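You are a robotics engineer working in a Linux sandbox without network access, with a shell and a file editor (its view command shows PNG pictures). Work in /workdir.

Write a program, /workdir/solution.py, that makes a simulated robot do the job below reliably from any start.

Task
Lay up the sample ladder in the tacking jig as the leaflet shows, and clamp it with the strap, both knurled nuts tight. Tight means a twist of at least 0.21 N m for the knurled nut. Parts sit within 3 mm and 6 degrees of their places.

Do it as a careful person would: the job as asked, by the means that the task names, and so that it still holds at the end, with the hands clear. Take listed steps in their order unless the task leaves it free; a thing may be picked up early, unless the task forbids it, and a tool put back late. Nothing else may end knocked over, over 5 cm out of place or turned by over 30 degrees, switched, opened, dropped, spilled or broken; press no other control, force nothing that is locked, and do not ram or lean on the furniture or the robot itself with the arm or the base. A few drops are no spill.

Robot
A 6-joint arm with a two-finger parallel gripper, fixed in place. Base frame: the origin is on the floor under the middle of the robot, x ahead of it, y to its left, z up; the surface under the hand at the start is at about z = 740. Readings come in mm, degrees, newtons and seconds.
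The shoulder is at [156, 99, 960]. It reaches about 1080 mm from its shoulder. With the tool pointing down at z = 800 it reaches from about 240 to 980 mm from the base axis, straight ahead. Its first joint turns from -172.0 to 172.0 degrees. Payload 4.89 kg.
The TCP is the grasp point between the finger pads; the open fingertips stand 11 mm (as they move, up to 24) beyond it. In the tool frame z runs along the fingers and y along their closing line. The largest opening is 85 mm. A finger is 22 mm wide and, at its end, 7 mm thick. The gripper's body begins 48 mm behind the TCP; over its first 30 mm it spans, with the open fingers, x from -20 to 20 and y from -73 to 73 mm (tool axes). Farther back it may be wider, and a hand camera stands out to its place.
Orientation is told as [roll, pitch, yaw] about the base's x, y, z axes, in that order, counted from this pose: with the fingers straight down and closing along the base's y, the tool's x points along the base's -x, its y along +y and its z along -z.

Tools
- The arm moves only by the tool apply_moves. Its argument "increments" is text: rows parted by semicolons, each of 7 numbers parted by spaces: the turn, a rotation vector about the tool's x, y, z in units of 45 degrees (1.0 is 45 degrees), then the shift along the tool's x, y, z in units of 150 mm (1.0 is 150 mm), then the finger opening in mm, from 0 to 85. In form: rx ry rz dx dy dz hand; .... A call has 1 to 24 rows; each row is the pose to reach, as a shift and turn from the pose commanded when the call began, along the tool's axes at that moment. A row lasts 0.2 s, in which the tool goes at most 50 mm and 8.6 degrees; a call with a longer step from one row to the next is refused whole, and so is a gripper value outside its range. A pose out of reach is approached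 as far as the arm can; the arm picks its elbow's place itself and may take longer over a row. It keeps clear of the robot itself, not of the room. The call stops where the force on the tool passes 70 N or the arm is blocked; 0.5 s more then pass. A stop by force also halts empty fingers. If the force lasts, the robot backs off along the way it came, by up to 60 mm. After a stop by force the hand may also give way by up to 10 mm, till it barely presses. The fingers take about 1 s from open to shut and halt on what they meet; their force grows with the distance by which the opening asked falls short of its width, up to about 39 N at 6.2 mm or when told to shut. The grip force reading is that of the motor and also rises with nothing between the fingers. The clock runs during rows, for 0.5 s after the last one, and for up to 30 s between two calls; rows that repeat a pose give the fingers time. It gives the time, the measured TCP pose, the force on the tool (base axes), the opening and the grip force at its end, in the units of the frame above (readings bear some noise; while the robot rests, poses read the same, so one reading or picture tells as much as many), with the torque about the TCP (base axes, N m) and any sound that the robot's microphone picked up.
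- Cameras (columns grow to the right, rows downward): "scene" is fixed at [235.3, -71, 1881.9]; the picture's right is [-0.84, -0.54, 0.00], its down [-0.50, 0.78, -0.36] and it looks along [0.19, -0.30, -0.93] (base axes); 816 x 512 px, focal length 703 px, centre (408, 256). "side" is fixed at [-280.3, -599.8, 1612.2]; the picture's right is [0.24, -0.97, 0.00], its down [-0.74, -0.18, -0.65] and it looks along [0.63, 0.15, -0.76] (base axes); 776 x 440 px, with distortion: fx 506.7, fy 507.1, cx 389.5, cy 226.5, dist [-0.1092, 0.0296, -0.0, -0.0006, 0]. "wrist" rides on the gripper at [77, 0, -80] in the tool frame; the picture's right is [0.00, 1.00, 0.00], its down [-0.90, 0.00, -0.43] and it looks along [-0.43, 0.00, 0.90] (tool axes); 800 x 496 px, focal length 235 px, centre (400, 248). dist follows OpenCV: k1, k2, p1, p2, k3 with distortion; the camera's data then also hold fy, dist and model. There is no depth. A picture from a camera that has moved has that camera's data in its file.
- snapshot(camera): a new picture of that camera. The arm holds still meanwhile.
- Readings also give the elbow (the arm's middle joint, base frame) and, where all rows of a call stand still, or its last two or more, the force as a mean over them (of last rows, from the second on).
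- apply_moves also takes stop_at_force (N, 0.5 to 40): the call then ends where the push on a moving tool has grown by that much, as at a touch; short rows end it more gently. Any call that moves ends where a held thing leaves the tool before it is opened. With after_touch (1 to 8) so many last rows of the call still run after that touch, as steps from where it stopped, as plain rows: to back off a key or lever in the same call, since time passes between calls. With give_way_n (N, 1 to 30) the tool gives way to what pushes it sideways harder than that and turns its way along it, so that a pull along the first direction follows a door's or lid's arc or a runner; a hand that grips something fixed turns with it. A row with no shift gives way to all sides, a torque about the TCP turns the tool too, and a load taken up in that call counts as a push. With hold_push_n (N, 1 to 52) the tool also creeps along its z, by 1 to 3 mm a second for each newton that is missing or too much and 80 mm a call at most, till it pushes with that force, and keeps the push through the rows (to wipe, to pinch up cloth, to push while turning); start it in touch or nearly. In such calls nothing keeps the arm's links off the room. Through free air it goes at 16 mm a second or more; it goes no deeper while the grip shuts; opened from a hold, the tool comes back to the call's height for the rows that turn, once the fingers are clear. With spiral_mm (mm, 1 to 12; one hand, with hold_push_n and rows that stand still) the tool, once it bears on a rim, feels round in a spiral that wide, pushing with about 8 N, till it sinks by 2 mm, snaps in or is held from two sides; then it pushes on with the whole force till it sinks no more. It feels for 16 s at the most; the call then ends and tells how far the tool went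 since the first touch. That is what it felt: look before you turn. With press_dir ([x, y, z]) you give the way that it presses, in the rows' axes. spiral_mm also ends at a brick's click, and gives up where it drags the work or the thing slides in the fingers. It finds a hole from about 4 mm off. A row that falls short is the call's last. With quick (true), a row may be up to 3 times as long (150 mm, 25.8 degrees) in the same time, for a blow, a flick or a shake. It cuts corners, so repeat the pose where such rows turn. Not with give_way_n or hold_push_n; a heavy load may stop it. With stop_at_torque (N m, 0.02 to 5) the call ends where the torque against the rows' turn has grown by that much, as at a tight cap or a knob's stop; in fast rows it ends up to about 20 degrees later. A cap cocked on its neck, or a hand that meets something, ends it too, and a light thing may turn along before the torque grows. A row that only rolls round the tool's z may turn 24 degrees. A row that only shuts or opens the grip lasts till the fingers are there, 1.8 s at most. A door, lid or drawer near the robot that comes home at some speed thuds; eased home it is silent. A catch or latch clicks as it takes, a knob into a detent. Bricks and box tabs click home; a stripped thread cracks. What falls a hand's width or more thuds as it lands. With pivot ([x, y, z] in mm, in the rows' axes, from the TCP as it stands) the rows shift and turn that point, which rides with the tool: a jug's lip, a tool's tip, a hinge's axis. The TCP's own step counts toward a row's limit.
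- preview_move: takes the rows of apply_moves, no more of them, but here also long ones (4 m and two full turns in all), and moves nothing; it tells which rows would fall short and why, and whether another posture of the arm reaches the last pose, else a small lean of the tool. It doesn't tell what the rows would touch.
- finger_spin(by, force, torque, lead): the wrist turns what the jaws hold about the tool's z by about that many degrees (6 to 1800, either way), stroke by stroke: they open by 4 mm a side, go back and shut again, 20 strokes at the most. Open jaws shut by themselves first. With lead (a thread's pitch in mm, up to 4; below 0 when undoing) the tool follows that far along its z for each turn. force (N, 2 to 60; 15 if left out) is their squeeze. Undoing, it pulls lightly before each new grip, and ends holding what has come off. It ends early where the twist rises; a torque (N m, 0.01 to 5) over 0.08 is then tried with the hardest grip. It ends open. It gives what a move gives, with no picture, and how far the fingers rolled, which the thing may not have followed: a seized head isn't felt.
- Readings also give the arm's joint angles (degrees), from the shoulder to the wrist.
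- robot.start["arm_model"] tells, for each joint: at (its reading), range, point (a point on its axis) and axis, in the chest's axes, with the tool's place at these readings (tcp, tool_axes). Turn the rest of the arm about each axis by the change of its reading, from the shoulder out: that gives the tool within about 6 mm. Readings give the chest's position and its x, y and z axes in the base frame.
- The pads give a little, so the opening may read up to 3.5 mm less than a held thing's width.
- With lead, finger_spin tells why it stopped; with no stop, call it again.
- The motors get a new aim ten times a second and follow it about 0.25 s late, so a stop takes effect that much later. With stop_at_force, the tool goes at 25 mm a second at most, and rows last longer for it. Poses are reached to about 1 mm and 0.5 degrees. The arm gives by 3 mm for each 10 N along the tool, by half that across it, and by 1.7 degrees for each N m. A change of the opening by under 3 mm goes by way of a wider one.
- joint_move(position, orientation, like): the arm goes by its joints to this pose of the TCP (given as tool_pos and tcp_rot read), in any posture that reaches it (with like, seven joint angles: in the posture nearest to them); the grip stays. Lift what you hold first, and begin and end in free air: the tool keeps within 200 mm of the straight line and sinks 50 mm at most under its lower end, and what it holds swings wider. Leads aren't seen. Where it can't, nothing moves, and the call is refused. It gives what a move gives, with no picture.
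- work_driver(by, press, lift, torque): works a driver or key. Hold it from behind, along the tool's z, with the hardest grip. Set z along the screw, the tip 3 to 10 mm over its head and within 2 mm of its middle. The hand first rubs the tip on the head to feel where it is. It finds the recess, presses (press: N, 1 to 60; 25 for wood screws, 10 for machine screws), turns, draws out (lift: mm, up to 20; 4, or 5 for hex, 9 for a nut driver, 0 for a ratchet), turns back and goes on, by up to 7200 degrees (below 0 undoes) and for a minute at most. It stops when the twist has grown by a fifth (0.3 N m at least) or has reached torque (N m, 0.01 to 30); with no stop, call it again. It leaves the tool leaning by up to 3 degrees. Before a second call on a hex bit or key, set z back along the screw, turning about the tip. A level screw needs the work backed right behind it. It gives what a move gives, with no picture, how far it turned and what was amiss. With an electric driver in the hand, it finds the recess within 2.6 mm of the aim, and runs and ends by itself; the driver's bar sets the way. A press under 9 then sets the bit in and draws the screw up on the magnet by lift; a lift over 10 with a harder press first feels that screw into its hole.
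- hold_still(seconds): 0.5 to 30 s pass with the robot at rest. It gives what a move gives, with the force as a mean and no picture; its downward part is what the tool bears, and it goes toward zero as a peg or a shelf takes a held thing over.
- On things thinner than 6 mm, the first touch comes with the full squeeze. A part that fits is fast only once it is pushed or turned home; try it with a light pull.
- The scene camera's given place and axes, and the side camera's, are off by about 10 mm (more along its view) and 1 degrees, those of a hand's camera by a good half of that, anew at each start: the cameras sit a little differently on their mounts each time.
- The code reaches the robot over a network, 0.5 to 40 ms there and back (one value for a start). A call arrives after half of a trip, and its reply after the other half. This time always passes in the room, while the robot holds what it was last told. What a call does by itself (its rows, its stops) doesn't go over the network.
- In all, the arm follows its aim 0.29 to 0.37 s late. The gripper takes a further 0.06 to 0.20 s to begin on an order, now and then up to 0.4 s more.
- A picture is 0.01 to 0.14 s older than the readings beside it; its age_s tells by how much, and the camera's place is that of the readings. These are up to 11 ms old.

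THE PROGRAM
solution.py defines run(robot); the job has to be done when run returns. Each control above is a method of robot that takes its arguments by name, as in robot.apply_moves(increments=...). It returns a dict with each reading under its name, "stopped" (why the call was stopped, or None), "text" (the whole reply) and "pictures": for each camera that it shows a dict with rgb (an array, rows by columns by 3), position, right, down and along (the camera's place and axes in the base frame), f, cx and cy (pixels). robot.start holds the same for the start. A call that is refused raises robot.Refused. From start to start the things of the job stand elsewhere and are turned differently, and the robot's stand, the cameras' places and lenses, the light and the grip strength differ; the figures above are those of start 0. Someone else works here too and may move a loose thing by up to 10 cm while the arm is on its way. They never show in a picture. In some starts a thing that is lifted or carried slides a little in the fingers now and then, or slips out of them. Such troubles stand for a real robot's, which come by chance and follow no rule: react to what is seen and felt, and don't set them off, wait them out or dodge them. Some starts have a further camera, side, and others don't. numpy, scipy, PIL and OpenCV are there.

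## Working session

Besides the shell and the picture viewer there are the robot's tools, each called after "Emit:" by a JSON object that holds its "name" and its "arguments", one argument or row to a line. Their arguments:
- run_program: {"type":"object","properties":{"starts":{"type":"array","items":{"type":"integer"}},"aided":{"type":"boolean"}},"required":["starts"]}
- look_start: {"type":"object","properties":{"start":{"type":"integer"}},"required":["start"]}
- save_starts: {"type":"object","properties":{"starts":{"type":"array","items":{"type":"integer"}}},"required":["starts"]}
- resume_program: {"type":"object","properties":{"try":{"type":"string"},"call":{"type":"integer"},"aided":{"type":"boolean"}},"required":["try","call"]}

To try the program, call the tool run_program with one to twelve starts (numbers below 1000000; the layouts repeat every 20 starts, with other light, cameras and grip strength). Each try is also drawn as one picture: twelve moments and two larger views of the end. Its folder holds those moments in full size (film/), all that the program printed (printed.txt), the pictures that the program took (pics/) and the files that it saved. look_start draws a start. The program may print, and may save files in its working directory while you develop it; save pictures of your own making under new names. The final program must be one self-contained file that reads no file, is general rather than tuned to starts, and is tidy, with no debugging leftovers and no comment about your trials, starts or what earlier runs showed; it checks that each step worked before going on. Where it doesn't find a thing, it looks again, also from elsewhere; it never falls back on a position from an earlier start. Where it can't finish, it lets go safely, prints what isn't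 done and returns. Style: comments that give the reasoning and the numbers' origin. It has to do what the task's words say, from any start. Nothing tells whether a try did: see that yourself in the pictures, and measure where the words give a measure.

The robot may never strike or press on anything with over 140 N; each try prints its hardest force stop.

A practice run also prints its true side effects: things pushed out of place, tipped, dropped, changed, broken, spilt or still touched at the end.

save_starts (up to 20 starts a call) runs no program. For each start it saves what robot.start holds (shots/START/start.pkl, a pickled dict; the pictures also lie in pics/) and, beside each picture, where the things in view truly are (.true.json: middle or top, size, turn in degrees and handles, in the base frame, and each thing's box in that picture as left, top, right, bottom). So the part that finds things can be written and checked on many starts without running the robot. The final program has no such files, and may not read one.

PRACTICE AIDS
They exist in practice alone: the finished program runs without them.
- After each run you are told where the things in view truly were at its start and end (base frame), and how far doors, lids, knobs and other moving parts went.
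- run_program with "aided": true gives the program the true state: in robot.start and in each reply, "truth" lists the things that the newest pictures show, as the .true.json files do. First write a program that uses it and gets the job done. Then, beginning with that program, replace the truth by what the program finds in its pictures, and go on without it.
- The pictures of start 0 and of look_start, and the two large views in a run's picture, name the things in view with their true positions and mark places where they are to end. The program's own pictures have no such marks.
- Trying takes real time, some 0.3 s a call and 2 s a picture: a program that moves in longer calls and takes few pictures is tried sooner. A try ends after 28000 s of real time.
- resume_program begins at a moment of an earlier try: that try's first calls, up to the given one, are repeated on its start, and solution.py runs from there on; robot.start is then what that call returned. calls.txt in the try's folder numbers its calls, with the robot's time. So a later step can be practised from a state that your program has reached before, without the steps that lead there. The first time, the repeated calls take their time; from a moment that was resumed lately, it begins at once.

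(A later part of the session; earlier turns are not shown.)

```bash
cd /workdir && cat src/c_arm.py src/d_view.py
```

```text
# ----------------------------------------------------------------------- arm

class Arm:
    """Moves in the work frame and keeps track of the commanded pose."""

    ROLL_LIMIT = 170  # the last joint turns 175 degrees either way

    def __init__(self, robot):
        self.robot, self.reply = robot, robot.start
        self.base = Pose()  # the robot's base, seen from the work frame
        self.opening = min(85, self.width)
        model = robot.start["arm_model"]
        point, axis = np.array(model["point"]), np.array(model["axis"])
        self.column = point[0] + robot.start["chest position"]
        self.links = [length(np.cross(point[b] - point[a], axis[1])) for a, b in ((1, 3), (3, 4))]
        self.side_step = (point[6] - point[0]) @ axis[1]
        self.wrist_step = abs((point[6] - point[5]) @ axis[5])
        self.tool_length = (model["tcp"] - point[5]) @ axis[6]
        self.forget_aim()

    @property
    def in_base(self):
        R = Rotation.from_euler("xyz", self.reply["tcp_rot"], degrees=True).as_matrix()
        return Pose(self.reply["tool_pos"], R @ DOWN)

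    @property
    def pose(self):
        return self.base * self.in_base

    @property
    def width(self):
        return self.reply["grip_width"]

    def reframe(self, base):
        self.aim = base * self.base.inverse() * self.aim
        self.base = base

    def posture(self, pose):
        """The arm at this tool pose: (spare reach in mm, first joint, last joint, wrist points)."""
        tool = self.base.inverse() * pose
        z = tool.R[:, 2]
        wrist = tool.p - self.tool_length * z - self.column
        swing = heading(wrist) - np.degrees(np.arcsin(min(1, self.side_step / length(wrist[:2]))))
        side = turn(Z * swing) @ Y
        link = unit(np.cross(z, side))
        forearm_end = wrist - self.wrist_step * link - self.side_step * side
        span = length(forearm_end)
        # Under 260 mm of span the hand comes close to the upper arm, and with the
        # tool within 25 degrees of the shoulder's axis the wrist is near a singularity.
        spare = min(sum(self.links) - span, span - 260, 65 - abs(angle(z, side) - 90))
        roll = np.degrees(np.arctan2(np.cross(tool.R[:, 0], link) @ z, -tool.R[:, 0] @ link))
        joints = self.column + [wrist, wrist - self.wrist_step * link, forearm_end]
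        return spare, swing, roll, self.base(joints)

    def reaches(self, pose):
        spare, _, roll, _ = self.posture(pose)
        return spare > 5 and abs(roll) < self.ROLL_LIMIT

    def within_reach(self, pose):
        """The pose, drawn level toward the middle of the arm's range as far as needed."""
        out = (pose.p - self.base(self.column)) * [1, 1, 0]
        step = unit(out) * (-10 if length(out) > 600 else 10)
        for _ in range(60):
            if self.posture(pose)[0] > 12:
                break
            pose = pose.shifted(step)
        return pose

    # Rows count from the commanded pose, which is not told, and the arm settles
    # some 0.4 mm and 0.2 degrees off it. A Kalman filter estimates it, so that
    # moves aim at their goal instead of chasing that scatter.
    SCATTER = np.diag([0.4] * 3 + [0.2] * 3) ** 2

    def forget_aim(self):
        self.aim, self.doubt = self.pose, self.SCATTER * 4

    def update_aim(self, aim):
        lever = np.eye(6)
        lever[:3, 3:] = np.radians(np.cross(np.eye(3), aim.p - self.aim.p)).T
        doubt = lever @ self.doubt @ lever.T + self.SCATTER * 0.05
        now = self.pose
        error = np.r_[now.p - aim.p, turn_vector(now.R @ aim.R.T)]
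        weight = np.linalg.inv(doubt + self.SCATTER)
        if error @ weight @ error > 60:
            return self.forget_aim()
        step = doubt @ weight @ error
        self.aim = Pose(aim.p + step[:3], turn(step[3:]) @ aim.R)
        self.doubt = doubt - doubt @ weight @ doubt

    def send(self, poses, **options):
        """One call with a row for each pose. Returns why it stopped, or None."""
        rows = []
        for pose in poses:
            step = self.aim.inverse() * pose
            row = [*turn_vector(step.R) / 45, *step.p / 150, self.opening]
            rows.append(" ".join(f"{number:.6f}" for number in row))
        self.reply = self.robot.apply_moves(increments=";".join(rows), **options)
        stopped = self.reply["stopped"]
        if stopped and "row's line" in stopped and angle(self.aim.R[:, 0], poses[-1].R[:, 0]) < 1:
            way = unit(poses[-1].p - self.aim.p)
            self.aim = poses[-1].shifted(way * (way @ (self.pose.p - poses[-1].p)))
        elif stopped or "hold_push_n" in options or "give_way_n" in options:
            self.forget_aim()
        else:
            self.update_aim(poses[-1])
        return stopped

    def line(self, start, goal, step, turn_step):
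        """Poses along a straight line; the turn goes the way that the last joint allows."""
        (_, swing0, roll0, _), (_, swing1, roll1, _) = self.posture(start), self.posture(goal)
        leans = [unit(np.cross(-Z, P.R[:, 2])) * angle(-Z, P.R[:, 2]) for P in (start, goal)]
        yaw0, yaw1 = (heading(turn(-lean) @ -P.R[:, 0]) for lean, P in zip(leans, (start, goal)))
        allowed = (swing1 - swing0) - (roll1 - roll0)
        spin = allowed + wrap(yaw1 - yaw0 - allowed)
        count = max(length(goal.p - start.p) / step,
                    (abs(spin) + length(leans[1] - leans[0])) / turn_step, 1)
        return [Pose(start.p + t * (goal.p - start.p),
                     turn(leans[0] + t * (leans[1] - leans[0])) @ turn(Z * (yaw0 + t * spin)) @ DOWN)
                for t in np.linspace(0, 1, int(np.ceil(count)) + 1)[1:]]

    def move(self, *goals, step=45, turn_step=8, **options):
        """Goes through the goals, step mm a row. Returns why it stopped, or None."""
        poses = [self.aim]
        for goal in goals:
            poses += self.line(poses[-1], goal, step, turn_step)
        for first in range(1, len(poses), 20):  # 20 rows stay under half a turn
            lead_in = self.line(self.aim, poses[first], 48, 8.4)[-4:]
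            stopped = self.send(lead_in + poses[first + 1:first + 20], **options)
            if stopped:
                return stopped
            if length(self.pose.p - poses[first:first + 20][-1].p) > 15:
                return "fell short"
        return None

    def go(self, *goals, **options):
        """A move through free air, which has to arrive."""
        stopped = self.move(*goals, **options)
        if stopped:
            raise Setback(stopped)

    def settle(self, goal, **options):
        """Goes to the goal and corrects what a long way has left over."""
        self.go(goal, **options)
        for _ in range(3):
            if length(self.aim.p - goal.p) < 0.4 and length(turn_vector(self.aim.R @ goal.R.T)) < 0.2:
                break
            self.go(goal)

    def touch(self, goal, force, step=3):
        """Moves slowly toward the goal; true if something was met on the way."""
        stopped = self.move(goal, step=step, stop_at_force=force)
        if stopped and "force" not in stopped:
            raise Setback(stopped)
        return bool(stopped)

    def press_down(self, force, spiral=None):
        """Pushes straight down, feeling round for a hole if a spiral's width is given."""
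        options = {"spiral_mm": spiral} if spiral else {}
        way = [float(c) for c in -Z @ self.aim.R]
        self.send([self.aim] * (3 if spiral else 8), hold_push_n=force, press_dir=way, **options)

    def fingers(self, opening):
        self.opening = float(np.clip(opening, 0, 85))
        aim, doubt = self.aim, self.doubt
        if not self.send([aim]):
            self.aim, self.doubt = aim, doubt  # what the fingers touch may deflect the arm

    def spin(self, **options):
        self.reply = self.robot.finger_spin(**options)
        self.opening = min(85, self.width)
        self.forget_aim()
        return self.reply


# ------------------------------------------------------------------ pictures

# The hand camera's nominal mount in the tool frame, from the robot's data sheet.
MOUNT = Pose([77, 0, -80], turn(-Y * 25.5) @ turn(Z * 90))


def sample(image, pixels, outside=0.0):
    """The image's values at these pixel places, interpolated."""
    at = np.asarray(pixels, np.float32).reshape(-1, 2)
    padded = np.resize(at, (len(at) // 1024 + 1, 1024, 2))
    values = cv2.remap(image, padded, None, cv2.INTER_LINEAR, borderValue=(outside,) * 3)
    return values.reshape(-1, *image.shape[2:])[:len(at)].reshape(pixels.shape[:-1] + image.shape[2:])


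def lattice(x_range, y_range, z, pitch):
    """Points of a level grid; rows run along y and columns along x."""
    x, y = np.meshgrid(*(np.arange(a, b + pitch / 2, pitch) for a, b in (x_range, y_range)))
    return np.stack([x, y, np.full_like(x, z, float)], -1)


def peak_offset(before, at, after):
    """Where the parabola through three samples peaks, from the middle one."""
    return np.clip(0.5 * (before - after) / np.minimum(before - 2 * at + after, -1e-9), -1, 1)


class View:
    """A picture and the place of its camera in the work frame."""

    def __init__(self, picture, arm=None):
        self.rgb = np.asarray(picture["rgb"], np.uint8)
        self.size = self.rgb.shape[:2]
        self.focal = picture["f"]
        self.centre = np.array([picture["cx"], picture["cy"]]) - 0.5
        R = Rotation.from_matrix(np.transpose([picture[k] for k in ("right", "down", "along")]))
        self.camera = Pose(picture["position"], R.as_matrix())
        if arm:
            # The picture's axes have more digits than the tool's angles.
            self.tool_in_base = Pose(arm.in_base.p, self.camera.R @ MOUNT.R.T)
            self.opening = arm.width

    def place(self, base, mount):
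        self.tool = base * self.tool_in_base
        self.camera = self.tool * mount
        return self

    def project(self, points):
        seen = self.camera.local(points)
        return seen[..., :2] / np.maximum(seen[..., 2:], 1) * self.focal + self.centre

    def rays(self, pixels):
        slope = (np.asarray(pixels, float) - self.centre) / self.focal
        return unit(slope @ self.camera.R[:, :2].T + self.camera.R[:, 2])

    def on_level(self, pixels, z):
        ray = self.rays(pixels)
        return self.camera.p + ray * (z - self.camera.p[2]) / np.minimum(ray[..., 2:], -1e-3)

    def outline(self, points):
        """Outline of the points' convex hull, cut off 10 mm before the lens; in 1/8 pixels."""
        depth = self.camera.local(points)[:, 2] - 10
        ahead = depth > 0
        if not ahead.any():
            return None
        if not ahead.all():
            share = (depth[ahead, None] / (depth[ahead, None] - depth[~ahead]))[..., None]
            cuts = points[ahead, None] * (1 - share) + points[~ahead] * share
            points = np.vstack([points[ahead], cuts.reshape(-1, 3)])
        return cv2.convexHull(np.round(self.project(points) * 8).astype(np.int32))

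    def paint(self, image, hulls, value, grow=0):
        for points in hulls:
            outline = self.outline(points)
            if outline is not None:
                cv2.fillConvexPoly(image, outline, value, shift=3)
                if grow:
                    cv2.polylines(image, [outline], True, value, 2 * grow, shift=3)
        return image

    def covered_by(self, hulls, grow=0):
        return self.paint(np.zeros(self.size, np.uint8), hulls, 1, grow) > 0

    def behind_hand(self, grow):
        return self.covered_by([self.tool(piece) for piece in hand_pieces(self.opening)], grow)


# ------------------------------------------------------------ finding the jig

def teal_patch(view, z):
    """Middle, sides and yaw of the largest teal patch, as if it lay at height z."""
    red, green, blue = cv2.split(np.log(cv2.GaussianBlur(view.rgb, (0, 0), 1.2) + np.float32(4)))
    teal = (green - red > 0.16) & (blue - red > 0.1) & (blue - green < 0.16) & (green > 3)
    teal = cv2.morphologyEx(teal.astype(np.uint8), cv2.MORPH_CLOSE, np.ones((5, 5)))
    outlines = cv2.findContours(teal, cv2.RETR_EXTERNAL, cv2.CHAIN_APPROX_NONE)[0]
    outlines = [view.on_level(o[:, 0], z)[:, :2].astype(np.float32) for o in outlines if len(o) > 80]
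    outlines = [o for o in outlines if length(o.mean(0)) < 1200 and np.ptp(o, axis=0).max() < 700]
    if not outlines:
        return None
    middle, sides, yaw = cv2.minAreaRect(max(outlines, key=cv2.contourArea))
    return np.array(middle), sorted(sides), yaw + 90 * (sides[0] < sides[1])


def find_ring(view, centre, radii, search):
    """Pixel of a bright level ring's middle within search mm of centre, or None."""
    pitch, half = 0.25 if search < 6 else 0.5, radii[1] + 2
    radius = length(lattice((-half, half), (-half, half), 0, pitch))
    pattern = cv2.GaussianBlur(np.float32((radius > radii[0]) & (radius < radii[1])), (0, 0), 0.5 / pitch)
    window = (-half - search, half + search)
    # Steel stands out from the teal plate best in the red channel.
    patch = sample(np.float32(view.rgb[..., 0]), view.project(centre + lattice(window, window, 0, pitch)))
    match = cv2.matchTemplate(patch, pattern, cv2.TM_CCOEFF_NORMED)
    row, col = np.unravel_index(match.argmax(), match.shape)
    if match[row, col] < 0.62 or min(row, col) < 1 or max(row, col) > len(match) - 2:
        return None
    at = [col + peak_offset(*match[row, col - 1:col + 2]), row + peak_offset(*match[row - 1:row + 2, col])]
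    return view.project(centre + [*(np.array(at) * pitch - search), 0])


def sight_rings(views, search):
    sightings = []
    for view in views:
        hidden = np.float32(view.behind_hand(22))
        for centre, radii in RINGS:
            if sample(hidden, view.project(centre + circle(radii[1] + 2, 0, 4)), 1).max() == 0:
                pixel = find_ring(view, centre, radii, search)
                if pixel is not None:
                    sightings.append((view, centre, pixel))
    return sightings


def calibrate(views, base, mount, searches):
    """Fits the jig's place and the camera's mount to the rings seen.

    Returns both, and the number of sightings that agree within 0.7 pixels.
    """
    good = 0
    for search in searches:
        sightings = sight_rings([view.place(base, mount) for view in views], search)
        if len(sightings) < 3:
            return base, mount, 0

        def misfit(x):
            frames = flat(*x[:4]) * base, mount.varied(x[4:])
            errors = [view.place(*frames).project(centre) - pixel for view, centre, pixel in sightings]
            off = MOUNT.inverse() * frames[1]  # said to be some 6 mm and 0.6 degrees
            return np.r_[np.ravel(errors), off.p / 30, turn_vector(off.R) / 3, x[2] / 100]

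        fit = least_squares(misfit, np.zeros(10), loss="soft_l1", f_scale=0.3, x_scale="jac")
        fit = least_squares(misfit, fit.x, loss="cauchy", f_scale=0.4, x_scale="jac")
        base, mount = flat(*fit.x[:4]) * base, mount.varied(fit.x[4:])
        good = int((length(fit.fun[:-7].reshape(-1, 2)) < 0.7).sum())
    for view in views:
        view.place(base, mount)
    return base, mount, good
```

```bash
cd /workdir && cat e4.py src/dev_wrap.py mont.py; cat lib1.py e3.py
```

```text
class Job:
    def __init__(self, robot):
        self.robot, self.arm, self.mount = robot, Arm(robot), MOUNT

    def picture(self):
        picture = self.robot.snapshot(camera="wrist")["pictures"]["wrist"]
        return View(picture, self.arm).place(self.arm.base, self.mount)

    def find_jig(self):
        arm = self.arm
        guess = teal_patch(View(self.robot.start["pictures"]["scene"]), 752)
        spots = [guess[0]] if guess else []
        spots += [(turn(Z * a) @ [600, 0, 0])[:2] for a in heading(arm.pose.p) + np.array([0, 40, -40, 80, -80])]
        arm.go(arm.aim.at_height(1060))
        for _ in range(10):
            spot = spots.pop(0)
            arm.go(arm.within_reach(hand(*spot, 1060, heading(spot))))
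            view = self.picture()
            patch = teal_patch(view, 752)
            dbg(spot, patch)
            if patch and abs(patch[1][0] - 214) < 35 and abs(patch[1][1] - 444) < 45:
                break
            if patch and length(patch[0] - spot) > 30:
                spots.insert(0, patch[0])
        middle, _, yaw = patch
        yaw += 180 * (abs(wrap(yaw + 90 - heading(middle))) > 90)
        arm.reframe(flat(*middle, 740, yaw).inverse())
        views = []
        for pose in [(0, 50, 170, 90), (60, 0, 150, 170), (0, 60, 150, 90, -25), (-60, 0, 150, 10), (0, -20, 150, 90, 20), (-40, 0, 150, 10, 20)]:
            arm.go(hand(*pose)); arm.go(arm.aim)
            views.append(self.picture())
            base, self.mount, good = calibrate(views, arm.base, self.mount, (14, 4) if len(views) < 3 else (4, 2))
            arm.reframe(base)
            dbg(good, base.inverse().p, heading(base.R[0]), self.mount.p, turn_vector(MOUNT.R.T @ self.mount.R)*10)

def run(robot):
    j = Job(robot); j.find_jig(); arm = j.arm
    for x, y in [(0,-40),(-225,-40),(-450,-40),(-450,170),(-225,170),(0,170),(225,170),(430,330),(450,170),(450,-40),(225,-40)]:
        P = arm.within_reach(hand(x, y, 160, 90))
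        arm.go(P); j.picture(); dbg(P.p, arm.aim.p, arm.pose.p, arm.posture(arm.pose)[:3], arm.reply['joint angles'])
    arm.go(hand(100,-200,200,90,-25))
    for g in (85,45,24,8):
        arm.fingers(g); j.picture()


# ---- development wrapper (not part of the final program)
import pickle as _pk, time as _tm, traceback as _tb, builtins as _bi
class _Rec:
    def __init__(s, robot):
        s._r = robot; s.start = robot.start; s.Refused = robot.Refused; s.n = 0
        s.f = open('rec.pkl', 'wb'); s.put('start', {}, robot.start)
    def put(s, name, kw, r):
        r = dict(r); r['pictures'] = {k: {a: b for a, b in c.items() if a != 'rgb'} for k, c in r.get('pictures', {}).items()}
        _pk.dump((name, kw, r), s.f); s.f.flush()
    def __getattr__(s, name):
        def f(**kw):
            s.n += 1
            try: r = getattr(s._r, name)(**kw)
            except s.Refused as e:
                s.put(name, kw, {'refused': str(e)}); raise
            s.put(name, kw, r); return r
        return f
_run = run
_REC = None; _LOG = None
def dbg(*a):
    global _LOG
    if _LOG is None: _LOG = open('log.txt', 'w')
    with np.printoptions(suppress=True, precision=1, linewidth=200):
        _bi.print(_REC.n if _REC else 0, *[round(float(x), 2) if isinstance(x, (float, np.floating)) else x for x in a], file=_LOG, flush=True)
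def print(*a):
    dbg('PRINT', *a); _bi.print(*a)
def run(robot):
    global _REC
    _REC = _Rec(robot); t = _tm.time(); c = _tm.process_time()
    try: _run(_REC)
    except Exception:
        dbg(_tb.format_exc()); raise
    finally: dbg('real', _tm.time() - t, 'cpu', _tm.process_time() - c)
import sys
from PIL import Image
def mont(out,files,cols=2,crop=None,scale=1):
    ims=[Image.open(f).convert('RGB') if isinstance(f,str) else Image.fromarray(f) for f in files]
    if crop: ims=[i.crop(crop) for i in ims]
    if scale!=1: ims=[i.resize((int(i.size[0]*scale),int(i.size[1]*scale)),Image.BICUBIC) for i in ims]
    W=max(i.size[0] for i in ims);H=max(i.size[1] for i in ims)
    m=Image.new('RGB',(cols*W,-(-len(ims)//cols)*H))
    for j,i in enumerate(ims): m.paste(i,((j%cols)*W,(j//cols)*H))
    m.save(out)
if __name__=='__main__':
    out,cols,crop,scale=sys.argv[1:5]
    mont(out,sys.argv[5:],int(cols),None if crop=='-' else tuple(map(int,crop.split(','))),float(scale))
import numpy as np, cv2, pickle, time
from scipy.spatial.transform import Rotation as Rot
np.set_printoptions(suppress=True,precision=2,linewidth=200)
LOG=None
def log(*a):
    global LOG
    if LOG is None: LOG=open('log.txt','w')
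    print(*a,file=LOG,flush=True)
R0=np.diag([-1.,1,-1])
F=Rot.from_euler('z',135-.033,degrees=True).as_matrix(); O=np.array([-80.05,605.05,0])
def ori(yaw,pitch=0,roll=0): return Rot.from_euler('xyz',[roll,pitch,yaw],degrees=True).as_matrix()@R0
def ang(R): return Rot.from_matrix(R@R0).as_euler('xyz',degrees=True)
class Arm:
    def __init__(s,robot):
        s.r=robot; s.last=robot.start; s.g=min(85,s.last['grip_width']); s.sync(); s.n=0
    def sync(s): s.cp=s.p.copy(); s.cR=s.R.copy()
    @property
    def p(s): return F@np.array(s.last['tool_pos'],float)-O
    @property
    def R(s): return F@Rot.from_euler('xyz',s.last['tcp_rot'],degrees=True).as_matrix()@R0
    def call(s,name,**kw):
        s.last=r=getattr(s.r,name)(**kw); s.n+=1
        extra=[l for l in r['text'].split('\n') if l.split(':')[0] not in('time_s','tool_pos','tcp_rot','ft_force','mean force','moment','grip_width','gripper_force','joint angles','elbow','chest position','chest axes',"joints allow a turn about the tool's z of")]
        log(s.n,name,{k:v for k,v in kw.items() if k!='increments'},'t',r['time_s'],s.p,ang(s.R).round(1),'F',(F@r.get('mean force',r['ft_force'])).round(1),'M',F@r['moment'],'g',r['grip_width'],r['gripper_force'],r['stopped'] or '',extra or '')
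        return r
    def rows(s,rs,**kw):
        return s.call('apply_moves',increments=';'.join(' '.join('%.6f'%x for x in [*(np.array(w)/45),*(np.array(d)/150),g]) for w,d,g in rs),**kw)
    def move(s,p=None,R=None,g=None,step=45,astep=8,hold=0,**kw):
        p=s.cp if p is None else np.array(p,float); R=s.cR if R is None else R
        if g is not None: s.g=g
        while True:
            d=s.cR.T@(p-s.cp); w=np.degrees(Rot.from_matrix(s.cR.T@R).as_rotvec())
            n=max(1,int(np.ceil(max(np.linalg.norm(d)/step,np.linalg.norm(w)/astep))))
            m=min(n,24-hold)
            fs=[(i+1)/n for i in range(m)]
            if m==n: fs+=[1]*hold
            s.rows([(w*f,d*f,s.g) for f in fs],**kw)
            s.cp=s.cp+s.cR@d*fs[-1]; s.cR=s.cR@Rot.from_rotvec(np.radians(w*fs[-1])).as_matrix()
            if s.last['stopped'] or 'hold_push_n' in kw or 'give_way_n' in kw: s.sync(); return False
            if m==n: return True
    def fine(s,p,R=None,**kw):
        p=np.array(p,float); s.move(p,R,**kw); R=s.cR
        for k in range(3):
            e=p-s.p; w=np.degrees(Rot.from_matrix(R@s.R.T).as_rotvec())
            if abs(e).max()<.6 and abs(w).max()<.3: break
            e[abs(e)<.6]=0; w[abs(w)<.3]=0
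            s.move(s.cp+e,Rot.from_rotvec(w,degrees=True).as_matrix()@s.cR); s.cp=p; s.cR=R
    def grip(s,g,n=1): s.g=g; s.rows([((0,0,0),(0,0,0),g)]*n)
    def truth(s,name):
        return [((F@t['centre']-O).round(1),t['yaw']+135,t['tilt']) for t in s.last.get('truth',[]) if name in t['name']]
    def snap(s,name,cam='wrist'):
        r=s.r.snapshot(camera=cam); c=r['pictures'][cam]; s.n+=1
        c=dict(c); c['tool_pos']=s.last['tool_pos']; c['tcp_rot']=s.last['tcp_rot']; c['truth']=r.get('truth'); c['grip']=s.last['grip_width']
        pickle.dump(c,open(name+'.pkl','wb')); cv2.imwrite(name+'.png',c['rgb'][...,::-1])
        return c
def run(robot):
    a=Arm(robot)
    a.move([0,0,900],ori(90))
    for k in range(12): a.move([.2*k,0,900],ori(90+.1*k))
    for k in range(12): a.move([0,.2*k,900],ori(90,.1*k))
    log(a.truth('pin'))
    BU=[(197.1,45.27),(-197.1,45.27),(-179.3,-53.07),(179.3,-53.07)]
    for i,((p,_,_),b) in enumerate(zip(a.truth('pin'),BU)):
        log('== pin',i)
        a.move([p[0],p[1],860],ori(90),45); a.fine([p[0],p[1],820]); a.snap(f'pin{i}a')
        a.move([p[0],p[1],790],step=10); a.grip(0); a.move([p[0],p[1],875],step=20,hold=2); a.snap(f'pin{i}b')
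        a.move([*b,875]); a.fine([*b,817],step=15); a.snap(f'pin{i}c'); log(a.truth('pin')[i])
        if i==3: a.move(a.cp+[2,1,0])
        a.move(a.cp+[0,0,-19],step=2,stop_at_force=6)
        if a.p[2]>804: a.move(hold=2,hold_push_n=10,spiral_mm=4)
        a.grip(30); a.move(a.cp+[0,0,70],step=20); a.snap(f'pin{i}d'); log(a.truth('pin')[i])
    for nm,r,Rr,z,zt in(('thick',7,1050,765,765),('thin',6,950,764,766)):
        log('==',nm)
        p=a.truth(nm)[0][0]; x=p[0]-((30.8/2-7) if r==7 else (27.2/2-6))
        a.move([x,p[1],870],ori(90),34); a.fine([x,p[1],810]); a.move([x,p[1],z+24-9],step=10); a.grip(0)
        a.move(a.cp+[0,0,30],step=10,hold=3); a.move(a.cp+[0,0,60],step=20); a.snap(nm+'b'); log(a.truth(nm))
        a.move([0,Rr-986,a.cp[2]],ori(0),step=30,astep=6); a.fine([0,Rr-986,zt+15+46]); a.snap(nm+'c'); log(a.truth(nm))
        a.move([0,Rr-986,zt+15-4],step=3,stop_at_force=8); a.grip(26); a.move(a.cp+[0,0,80],step=20); a.snap(nm+'d'); log(a.truth(nm))
    S=[t[0] for t in a.truth('short')]+[t[0] for t in a.truth('long end')]
    for i,(p,th) in enumerate(zip(S,[-6.25,-3.75,-1.25,1.25,3.75,6.25,-8.75,8.75])):
        log('== bar',i)
        a.move([p[0],p[1],860],ori(0),26); a.fine([p[0],p[1],805]); a.move([p[0],p[1],764+18],step=10); a.grip(0)
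        a.move([p[0],p[1],850],step=20); 
        c=[1000*np.sin(np.radians(th)),1000*np.cos(np.radians(th))-986]
        a.move([*c,850],ori(90-th)); a.fine([*c,812],step=15)
        if i in(0,7): a.snap(f'bar{i}c')
        a.move([*c,790],step=3,stop_at_force=4); a.grip(20); a.move(a.cp+[0,0,60],step=20)
    a.snap('bars'); a.move(); log(a.truth('bar'))
    log('== strap')
    p=a.truth('strap')[0][0]; p[1]=40.2
    a.move([p[0],p[1],870],ori(90),45); a.fine([p[0],p[1],805]); a.move([p[0],p[1],763+19],step=10); a.grip(0)
    a.move(a.cp+[0,0,30],step=10,hold=3); a.move(a.cp+[0,0,50],step=20); a.snap('strapb'); log(a.truth('strap'))
    a.move([0,0,a.cp[2]],ori(0),step=30,astep=6); a.fine([0,0,835]); a.snap('strapc'); a.snap('strapc_s','scene'); log(a.truth('strap'))
    a.move([0,0,800],step=2,stop_at_force=8)
    if a.p[2]>808: a.move(hold=2,hold_push_n=10,spiral_mm=4)
    a.grip(40); a.move(a.cp+[0,0,70],step=20); a.snap('strapd'); log(a.truth('strap'))
    for i,(w,x) in enumerate((((277.9,115.7),-195),((326,115.7),195))):
        log('== washer')
        a.move([*w,870],ori(0),40); a.fine([*w,795]); a.move([*w,757+23-1.5],step=10); a.grip(0); a.move([*w,860],step=20)
        a.move([x,0,860],ori(90)); a.fine([x,0,832],step=10); a.snap(f'w{i}c')
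        a.move([x,0,808],step=2,stop_at_force=3)
        if a.p[2]>820: a.move(hold=2,hold_push_n=4,spiral_mm=3)
        a.snap(f'w{i}d'); a.grip(36); a.move(a.cp+[0,0,50],step=20); a.snap(f'w{i}e')
    for i,(w,x) in enumerate((((165.1,191.1),-195),((307.5,245),195))):
        log('== nut')
        a.move([*w,870],ori(90),48); a.fine([*w,795]); a.snap(f'n{i}a'); a.move([*w,740+23+3],step=10); a.grip(0); a.move([*w,860],step=20)
        a.move([x,0,860],ori(90)); a.fine([x,0,837],step=10); a.snap(f'n{i}c')
        a.move([x,0,825],step=1,stop_at_force=4); a.snap(f'n{i}d')
        for k in range(4):
            r=a.call('finger_spin',by=1800,lead=1.25,torque=.35,force=15); a.sync()
            if r['stopped']: break
        a.g=45; a.grip(45); a.snap(f'n{i}e');  a.move(a.cp+[0,0,50],step=20)
    a.move([0,40,900],ori(90),85); a.snap('end')
```

View /workdir/start0/pics/000_scene.png

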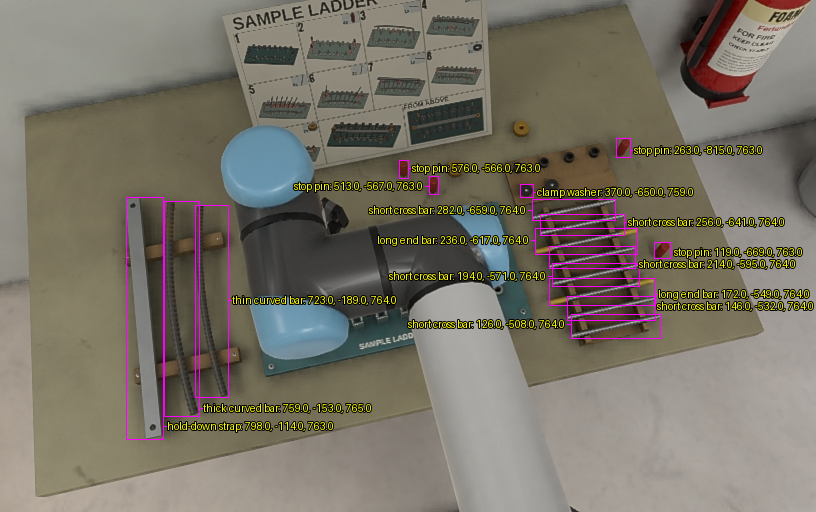

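```bash
cd /workdir && ls runs/005_start23/pics | head -60; cat truthlist.py; python3 truthlist.py | head -120
```

```text
000_scene.json
000_scene.png
000_side.json
000_side.png
000_wrist.json
000_wrist.png
003_wrist.json
003_wrist.png
007_wrist.json
007_wrist.png
010_wrist.json
010_wrist.png
014_wrist.json
014_wrist.png
018_wrist.json
018_wrist.png
021_wrist.json
021_wrist.png
025_wrist.json
025_wrist.png
027_wrist.json
027_wrist.png
030_wrist.json
030_wrist.png
032_wrist.json
032_wrist.png
034_wrist.json
034_wrist.png
037_wrist.json
037_wrist.png
039_wrist.json
039_wrist.png
041_wrist.json
041_wrist.png
044_wrist.json
044_wrist.png
046_wrist.json
046_wrist.png
048_wrist.json
048_wrist.png
051_wrist.json
051_wrist.png
054_wrist.json
054_wrist.png
056_wrist.json
056_wrist.png
059_wrist.json
059_wrist.png
061_wrist.json
061_wrist.png
import json,glob,pickle,sys
def things(s):
    T={}
    for f in glob.glob(f'shots/{s}/pics/*.true.json'):
        for t in json.load(open(f))['things']:
            T[(t['name'],tuple(t.get('centre',t.get('top',[]))))]=t
    return [T[k] for k in sorted(T)]
if __name__=='__main__':
  for s in range(20):
    d=pickle.load(open(f'shots/{s}/start.pkl','rb'))
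    print('==',s,d['tool_pos'],d['tcp_rot'],d['joint angles'],d['chest position'],list(d['pictures']))
    for t in things(s):
        if 'cross' in t['name'] or 'end bar' in t['name']: 
            continue
        if t['name']=='stop pin' and t['tilt']==0 and t['foot_top_z'][0]==740: continue
        if 'strap' in t['name'] or 'washer' in t['name']:
            if s>3: continue
        print('  ',t['name'],t['centre'],t['size'],t['yaw'],t['tilt'],t['foot_top_z'])
== 0 [503.3, -244.6, 1066.1] [-0.1, 0.1, 0.1] [-44.2, 0.5, 0.0, 100.8, 101.4, 90.1, -44.3] [0.0, -0.1, 960.0] ['scene', 'wrist', 'side']
   clamp washer [370.0, -650.0, 759.0] [23.0, 23.0, 4.0] -135.0 0 [757.0, 761.0]
   hold-down strap [798.0, -114.0, 763.0] [420.0, 24.0, 10.0] -45.0 0 [758.0, 768.0]
   thick curved bar [759.0, -153.0, 765.0] [378.0, 31.0, 14.0] -45.0 0 [758.0, 772.0]
   thin curved bar [723.0, -189.0, 764.0] [342.0, 27.0, 12.0] -45.0 0 [758.0, 770.0]
== 1 [282.7, -481.7, 1005.8] [0.0, 0.0, 0.0] [-79.8, 6.1, 0.0, 104.0, 110.1, 90.0, -79.9] [-0.0, -0.0, 960.0] ['scene', 'wrist', 'side']
   clamp washer [511.0, -579.0, 759.0] [23.0, 23.0, 4.0] -135.0 0 [757.0, 761.0]
   hold-down strap [940.0, -43.0, 763.0] [420.0, 24.0, 10.0] -45.0 0 [758.0, 768.0]
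   stop pin [423.0, -672.0, 771.0] [16.0, 16.0, 47.0] -45.0 0 [748.0, 795.0]
   thick curved bar [900.0, -83.0, 765.0] [378.0, 31.0, 14.0] -45.0 0 [758.0, 772.0]
   thin curved bar [925.0, 46.0, 746.0] [342.0, 27.0, 12.0] 137.0 0 [740.0, 752.0]
== 2 [503.1, -164.3, 1061.3] [0.0, 0.0, 0.1] [-36.8, -4.1, 0.0, 106.0, 101.9, 90.0, -36.9] [0.0, 0.0, 960.0] ['scene', 'wrist', 'side']
   clamp washer [335.0, -685.0, 759.0] [23.0, 23.0, 4.0] -135.0 0 [757.0, 761.0]
   hold-down strap [763.0, -149.0, 763.0] [420.0, 24.0, 10.0] -45.0 0 [758.0, 768.0]
   thick curved bar [723.0, -189.0, 765.0] [378.0, 31.0, 14.0] -45.0 0 [758.0, 772.0]
   thin curved bar [594.0, -236.0, 761.0] [342.0, 27.0, 12.0] -29.0 11 [749.0, 772.0]
== 3 [24.0, -604.2, 1082.6] [0.0, 0.0, 0.0] [-106.2, 13.8, 0.0, 83.3, 97.0, 90.0, -106.2] [-0.1, -0.2, 959.9] ['scene', 'wrist', 'side']
   clamp washer [370.0, -650.0, 759.0] [23.0, 23.0, 4.0] -135.0 0 [757.0, 761.0]
   hold-down strap [798.0, -114.0, 763.0] [420.0, 24.0, 10.0] -45.0 0 [758.0, 768.0]
   stop pin [289.0, -518.0, 753.0] [16.0, 16.0, 47.0] -78.0 67 [733.0, 773.0]
   thick curved bar [759.0, -153.0, 765.0] [378.0, 31.0, 14.0] -45.0 0 [758.0, 772.0]
   thin curved bar [498.0, -370.0, 758.0] [342.0, 27.0, 12.0] 45.0 0 [752.0, 764.0]
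== 4 [25.5, -507.6, 1110.2] [0.0, 0.0, 0.0] [-109.2, 0.0, 0.0, 94.8, 94.8, 90.0, -109.2] [-0.0, -0.1, 960.2] ['scene', 'wrist', 'side']
   stop pin [350.0, -756.0, 771.0] [16.0, 16.0, 47.0] -15.0 0 [748.0, 795.0]
   stop pin [401.0, -781.0, 771.0] [16.0, 16.0, 47.0] -130.0 0 [748.0, 795.0]
   thick curved bar [794.0, -189.0, 765.0] [378.0, 31.0, 14.0] -45.0 0 [758.0, 772.0]
   thin curved bar [758.0, -224.0, 764.0] [342.0, 27.0, 12.0] -45.0 0 [758.0, 770.0]
== 5 [-1.0, -597.2, 1097.3] [0.0, 0.0, 0.0] [-108.7, 12.9, 0.0, 82.3, 95.1, 90.0, -108.8] [-0.2, -0.0, 960.0] ['scene', 'wrist', 'side']
   thick curved bar [829.0, -153.0, 765.0] [378.0, 31.0, 14.0] -45.0 0 [758.0, 772.0]
   thin curved bar [730.0, -178.0, 753.0] [342.0, 27.0, 12.0] -37.0 135 [730.0, 776.0]
== 6 [410.9, -139.6, 1045.4] [0.0, 0.0, 0.1] [-42.5, -18.0, 0.0, 119.3, 101.3, 90.0, -42.6] [-0.0, 0.1, 960.0] ['scene', 'wrist', 'side']
   stop pin [416.0, -601.0, 771.0] [16.0, 16.0, 47.0] 86.0 0 [748.0, 795.0]
   stop pin [455.0, -712.0, 748.0] [16.0, 16.0, 47.0] -61.0 90 [739.0, 757.0]
   thick curved bar [758.0, -83.0, 765.0] [378.0, 31.0, 14.0] -45.0 0 [758.0, 772.0]
   thin curved bar [656.0, -121.0, 746.0] [342.0, 27.0, 12.0] 132.0 0 [740.0, 752.0]
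== 7 [504.3, -135.7, 1028.6] [0.0, 0.0, 0.0] [-33.8, -4.1, 0.0, 110.9, 106.8, 90.0, -33.8] [-0.2, -0.1, 960.1] ['scene', 'wrist', 'side']
   thick curved bar [998.0, -24.0, 747.0] [378.0, 31.0, 14.0] 134.0 0 [740.0, 754.0]
   thin curved bar [900.0, -154.0, 764.0] [342.0, 27.0, 12.0] -45.0 0 [758.0, 770.0]
== 8 [420.9, -475.3, 1025.1] [0.0, 0.0, 0.1] [-65.8, 14.2, 0.0, 91.4, 105.6, 90.0, -65.9] [-0.1, 0.0, 960.2] ['scene', 'wrist', 'side']
   thick curved bar [794.0, -189.0, 765.0] [378.0, 31.0, 14.0] -45.0 0 [758.0, 772.0]
   thin curved bar [594.0, -228.0, 754.0] [342.0, 27.0, 12.0] -4.0 46 [738.0, 769.0]
== 9 [199.7, -450.0, 1058.7] [0.0, 0.0, 0.0] [-89.3, -4.2, 0.0, 106.5, 102.2, 90.0, -89.3] [-0.0, -0.1, 960.0] ['scene', 'wrist', 'side']
   thick curved bar [829.0, -83.0, 765.0] [378.0, 31.0, 14.0] -45.0 0 [758.0, 772.0]
   thin curved bar [739.0, -170.0, 758.0] [342.0, 27.0, 12.0] 138.0 0 [752.0, 764.0]
== 10 [126.4, -613.8, 1005.5] [0.0, 0.0, 0.0] [-96.4, 17.6, 0.0, 89.8, 107.4, 90.0, -96.4] [-0.0, -0.0, 960.0] ['scene', 'wrist', 'side']
   thick curved bar [987.0, -29.0, 747.0] [378.0, 31.0, 14.0] -48.0 0 [740.0, 754.0]
   thin curved bar [829.0, -154.0, 764.0] [342.0, 27.0, 12.0] -45.0 0 [758.0, 770.0]
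== 11 [124.8, -547.3, 1058.6] [0.0, 0.0, 0.0] [-97.3, 6.9, 0.0, 95.1, 102.0, 90.0, -97.3] [-0.2, 0.0, 960.2] ['scene', 'wrist', 'side']
   thick curved bar [900.0, -83.0, 765.0] [378.0, 31.0, 14.0] -45.0 0 [758.0, 772.0]
   thin curved bar [864.0, -118.0, 764.0] [342.0, 27.0, 12.0] -45.0 0 [758.0, 770.0]
== 12 [481.9, -328.8, 1064.1] [0.0, 0.0, 0.0] [-52.5, 4.5, 0.0, 96.9, 101.4, 90.0, -52.5] [0.0, 0.1, 960.1] ['scene', 'wrist', 'side']
   thick curved bar [829.0, -224.0, 765.0] [378.0, 31.0, 14.0] -45.0 0 [758.0, 772.0]
   thin curved bar [794.0, -260.0, 764.0] [342.0, 27.0, 12.0] -45.0 0 [758.0, 770.0]
== 13 [559.7, -29.9, 1070.1] [0.0, 0.0, 0.0] [-18.9, -0.4, 0.0, 101.1, 100.7, 90.0, -18.9] [-0.0, 0.0, 959.9] ['scene', 'wrist', 'side']
   thick curved bar [698.0, -125.0, 759.0] [378.0, 31.0, 14.0] 135.0 0 [752.0, 766.0]
   thin curved bar [794.0, -119.0, 764.0] [342.0, 27.0, 12.0] -45.0 0 [758.0, 770.0]
== 14 [551.5, -100.5, 1080.9] [0.0, 0.0, 0.0] [-27.1, -0.5, 0.0, 99.6, 99.1, 90.0, -27.1] [0.1, -0.2, 959.9] ['scene', 'wrist', 'side']
   thick curved bar [865.0, -118.0, 765.0] [378.0, 31.0, 14.0] -45.0 0 [758.0, 772.0]
   thin curved bar [829.0, -154.0, 764.0] [342.0, 27.0, 12.0] -45.0 0 [758.0, 770.0]
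== 15 [326.6, -480.2, 1046.9] [0.0, 0.0, 0.0] [-75.1, 7.0, 0.0, 96.7, 103.7, 90.0, -75.1] [0.0, -0.1, 960.0] ['scene', 'wrist', 'side']
   thick curved bar [829.0, -83.0, 765.0] [378.0, 31.0, 14.0] -45.0 0 [758.0, 772.0]
   thin curved bar [825.0, -169.0, 764.0] [342.0, 27.0, 12.0] 128.0 0 [758.0, 770.0]
== 16 [-113.7, -767.3, 1057.2] [0.0, 0.0, 0.0] [-112.6, 41.9, 0.0, 44.7, 86.6, 90.0, -112.6] [-0.0, -0.1, 959.9] ['scene', 'wrist', 'side']
   thick curved bar [688.0, -153.0, 765.0] [378.0, 31.0, 14.0] -45.0 0 [758.0, 772.0]
   thin curved bar [621.0, -198.0, 758.0] [342.0, 27.0, 12.0] -59.0 47 [727.0, 790.0]
== 17 [391.9, -220.0, 1078.7] [0.0, 0.0, 0.0] [-53.2, -15.5, 0.0, 112.7, 97.1, 90.0, -53.2] [0.2, 0.0, 960.1] ['scene', 'wrist', 'side']
   thick curved bar [829.0, -83.0, 765.0] [378.0, 31.0, 14.0] -45.0 0 [758.0, 772.0]
   thin curved bar [683.0, -131.0, 755.0] [342.0, 27.0, 12.0] -20.0 37 [738.0, 771.0]
== 18 [606.0, -166.5, 1019.6] [0.0, 0.0, 0.1] [-30.5, 10.9, 0.0, 96.3, 107.2, 90.0, -30.6] [-0.0, 0.1, 960.1] ['scene', 'wrist', 'side']
   thick curved bar [865.0, -118.0, 765.0] [378.0, 31.0, 14.0] -45.0 0 [758.0, 772.0]
   thin curved bar [776.0, -328.0, 761.0] [342.0, 27.0, 12.0] 34.0 15 [748.0, 774.0]
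== 19 [616.6, 16.9, 1088.1] [0.0, 0.0, 0.0] [-12.2, 7.0, 0.0, 90.6, 97.6, 90.0, -12.2] [-0.2, 0.0, 960.1] ['scene', 'wrist', 'side']
   thick curved bar [900.0, -153.0, 765.0] [378.0, 31.0, 14.0] -45.0 0 [758.0, 772.0]
   thin curved bar [811.0, -350.0, 746.0] [342.0, 27.0, 12.0] -132.0 0 [740.0, 752.0]
```

```bash
cd /workdir && python3 mont.py /tmp/m.png 2 - 1 runs/005_start26/pics/{003,027,030,032,041,046}_wrist.png 2>&1 || ls runs/005_start26/pics; cat runs/005_start26/log.txt | head -30
```

```text
Traceback (most recent call last):
  File "/workdir/mont.py", line 13, in <module>
    mont(out,sys.argv[5:],int(cols),None if crop=='-' else tuple(map(int,crop.split(','))),float(scale))
    ~~~~^^^^^^^^^^^^^^^^^^^^^^^^^^^^^^^^^^^^^^^^^^^^^^^^^^^^^^^^^^^^^^^^^^^^^^^^^^^^^^^^^^^^^^^^^^^^^^^^
  File "/workdir/mont.py", line 4, in mont
    ims=[Image.open(f).convert('RGB') if isinstance(f,str) else Image.fromarray(f) for f in files]
         ~~~~~~~~~~^^^
FileNotFoundError: [Errno 2] No such file or directory: 'runs/005_start26/pics/041_wrist.png'
000_scene.json
000_scene.png
000_side.json
000_side.png
000_wrist.json
000_wrist.png
003_wrist.json
003_wrist.png
007_wrist.json
007_wrist.png
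010_wrist.json
010_wrist.png
014_wrist.json
014_wrist.png
018_wrist.json
018_wrist.png
021_wrist.json
021_wrist.png
025_wrist.json
025_wrist.png
027_wrist.json
027_wrist.png
030_wrist.json
030_wrist.png
032_wrist.json
032_wrist.png
035_wrist.json
035_wrist.png
037_wrist.json
037_wrist.png
039_wrist.json
039_wrist.png
042_wrist.json
042_wrist.png
044_wrist.json
044_wrist.png
046_wrist.json
046_wrist.png
049_wrist.json
049_wrist.png
051_wrist.json
051_wrist.png
054_wrist.json
054_wrist.png
057_wrist.json
057_wrist.png
059_wrist.json
059_wrist.png
061_wrist.json
061_wrist.png
3 [ 497.1 -301.7] (array([ 486. , -294.8]), [219.95751953125, 454.4381408691406], 44.66316223144531)
6 8 [ 486.2 -298.   743.3] -135.49 [ 77.   0. -80.] [-1.6 -0.9 -0.4]
9 13 [ 484.9 -300.1  743.3] -135.53 [ 76.   -2.2 -80. ] [-0.8 -1.3 -0.3]
12 21 [ 484.3 -300.2  741. ] -135.05 [ 76.5  -3.1 -77.7] [-0.9  0.9 -4.4]
15 25 [ 484.1 -300.2  741.1] -135.03 [ 76.5  -3.  -77.8] [-0.7  0.8 -4.7]
18 33 [ 484.1 -300.1  740.6] -134.98 [ 76.4  -3.1 -77.3] [-0.7  1.  -5.1]
21 33 [ 484.1 -300.1  740.6] -134.98 [ 76.4  -3.1 -77.3] [-0.7  1.  -5.1]
23 [  0. -40. 160.] [  0.1 -39.8 160. ] [  0.5 -39.1 160.1] (np.float64(64.92032106294522), np.float64(-50.68977563643909), np.float64(-5.68974637793634)) [-50.7, 6.9, 0.0, 120.8, 127.9, 90.1, -5.7]
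25 [-225.  -40.  160.] [-225.1  -40.5  159. ] [-225.5  -41.2  157.9] (np.float64(64.68391486949457), np.float64(-24.945149127663257), np.float64(20.155138855090854)) [-24.9, 17.6, 0.0, 107.4, 124.9, 90.4, 20.2]
27 [-450.  -40.  160.] [-449.7  -39.7  160.4] [-448.7  -39.5  160.5] (np.float64(64.92108185037361), np.float64(-7.209100810344525), np.float64(37.89094148631562)) [-7.2, 35.3, 0.0, 79.5, 114.9, 89.9, 37.9]
29 [-450.  170.  160.] [-449.9  170.3  161. ] [-449.9  170.8  161.7] (np.float64(36.87887451961399), np.float64(-15.663313643220995), np.float64(29.436644201108006)) [-15.7, 59.8, 0.0, 34.5, 94.4, 89.9, 29.4]
31 [-225.  170.  160.] [-225.3  170.2  160.1] [-225.9  170.5  160.2] (np.float64(64.80623367870145), np.float64(-30.657379170836847), np.float64(14.342704604932726)) [-30.6, 40.1, 0.0, 71.2, 111.3, 89.8, 14.4]
33 [  0. 170. 160.] [ -0.2 170.8 158.8] [ -0.5 171.4 157.9] (np.float64(64.97987308374074), np.float64(-48.84686486382571), np.float64(-3.8468122902791877)) [-48.9, 32.4, 0.0, 84.6, 116.7, 90.0, -3.9]
35 [225. 170. 160.] [225.2 170.  160.1] [225.8 170.1 160.1] (np.float64(64.88521093142651), np.float64(-67.49679307615546), np.float64(-22.496515427134973)) [-67.5, 33.2, 0.0, 83.0, 115.9, 90.1, -22.5]
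37 [422.5 311.5 160. ] [422.7 310.1 161.9] [422.  308.8 163.2] (np.float64(16.939401018503872), np.float64(-75.78631845523203), np.float64(-30.78570450190012)) [-75.8, 65.3, 0.0, 23.5, 88.5, 90.2, -30.8]
39 [450. 170. 160.] [449.9 169.9 159.7] [449.5 169.7 159.2] (np.float64(64.8596654869361), np.float64(-82.89216721372735), np.float64(-37.892233050082574)) [-82.9, 43.1, 0.0, 66.1, 109.1, 90.1, -37.9]
41 [450. -40. 160.] [449.9 -40.3 161.1] [449.8 -40.9 162. ] (np.float64(64.8592293516529), np.float64(-95.49824404124783), np.float64(-50.4983479538939)) [-95.5, 20.7, 0.0, 102.3, 123.0, 90.1, -50.5]
43 [225. -40. 160.] [224.8 -40.2 160.7] [224.4 -40.5 161.5] (np.float64(64.96814438261329), np.float64(-76.98225802032371), np.float64(-31.98220905757068)) [-77.0, 8.1, 0.0, 119.1, 127.3, 90.0, -32.0]
52 real 27.62 cpu 1.26
```

```bash
cd /workdir && python3 mont.py /tmp/m.png 2 - 1 runs/005_start26/pics/{003,027,030,042,049,057}_wrist.png
```

```text
(no output)
```

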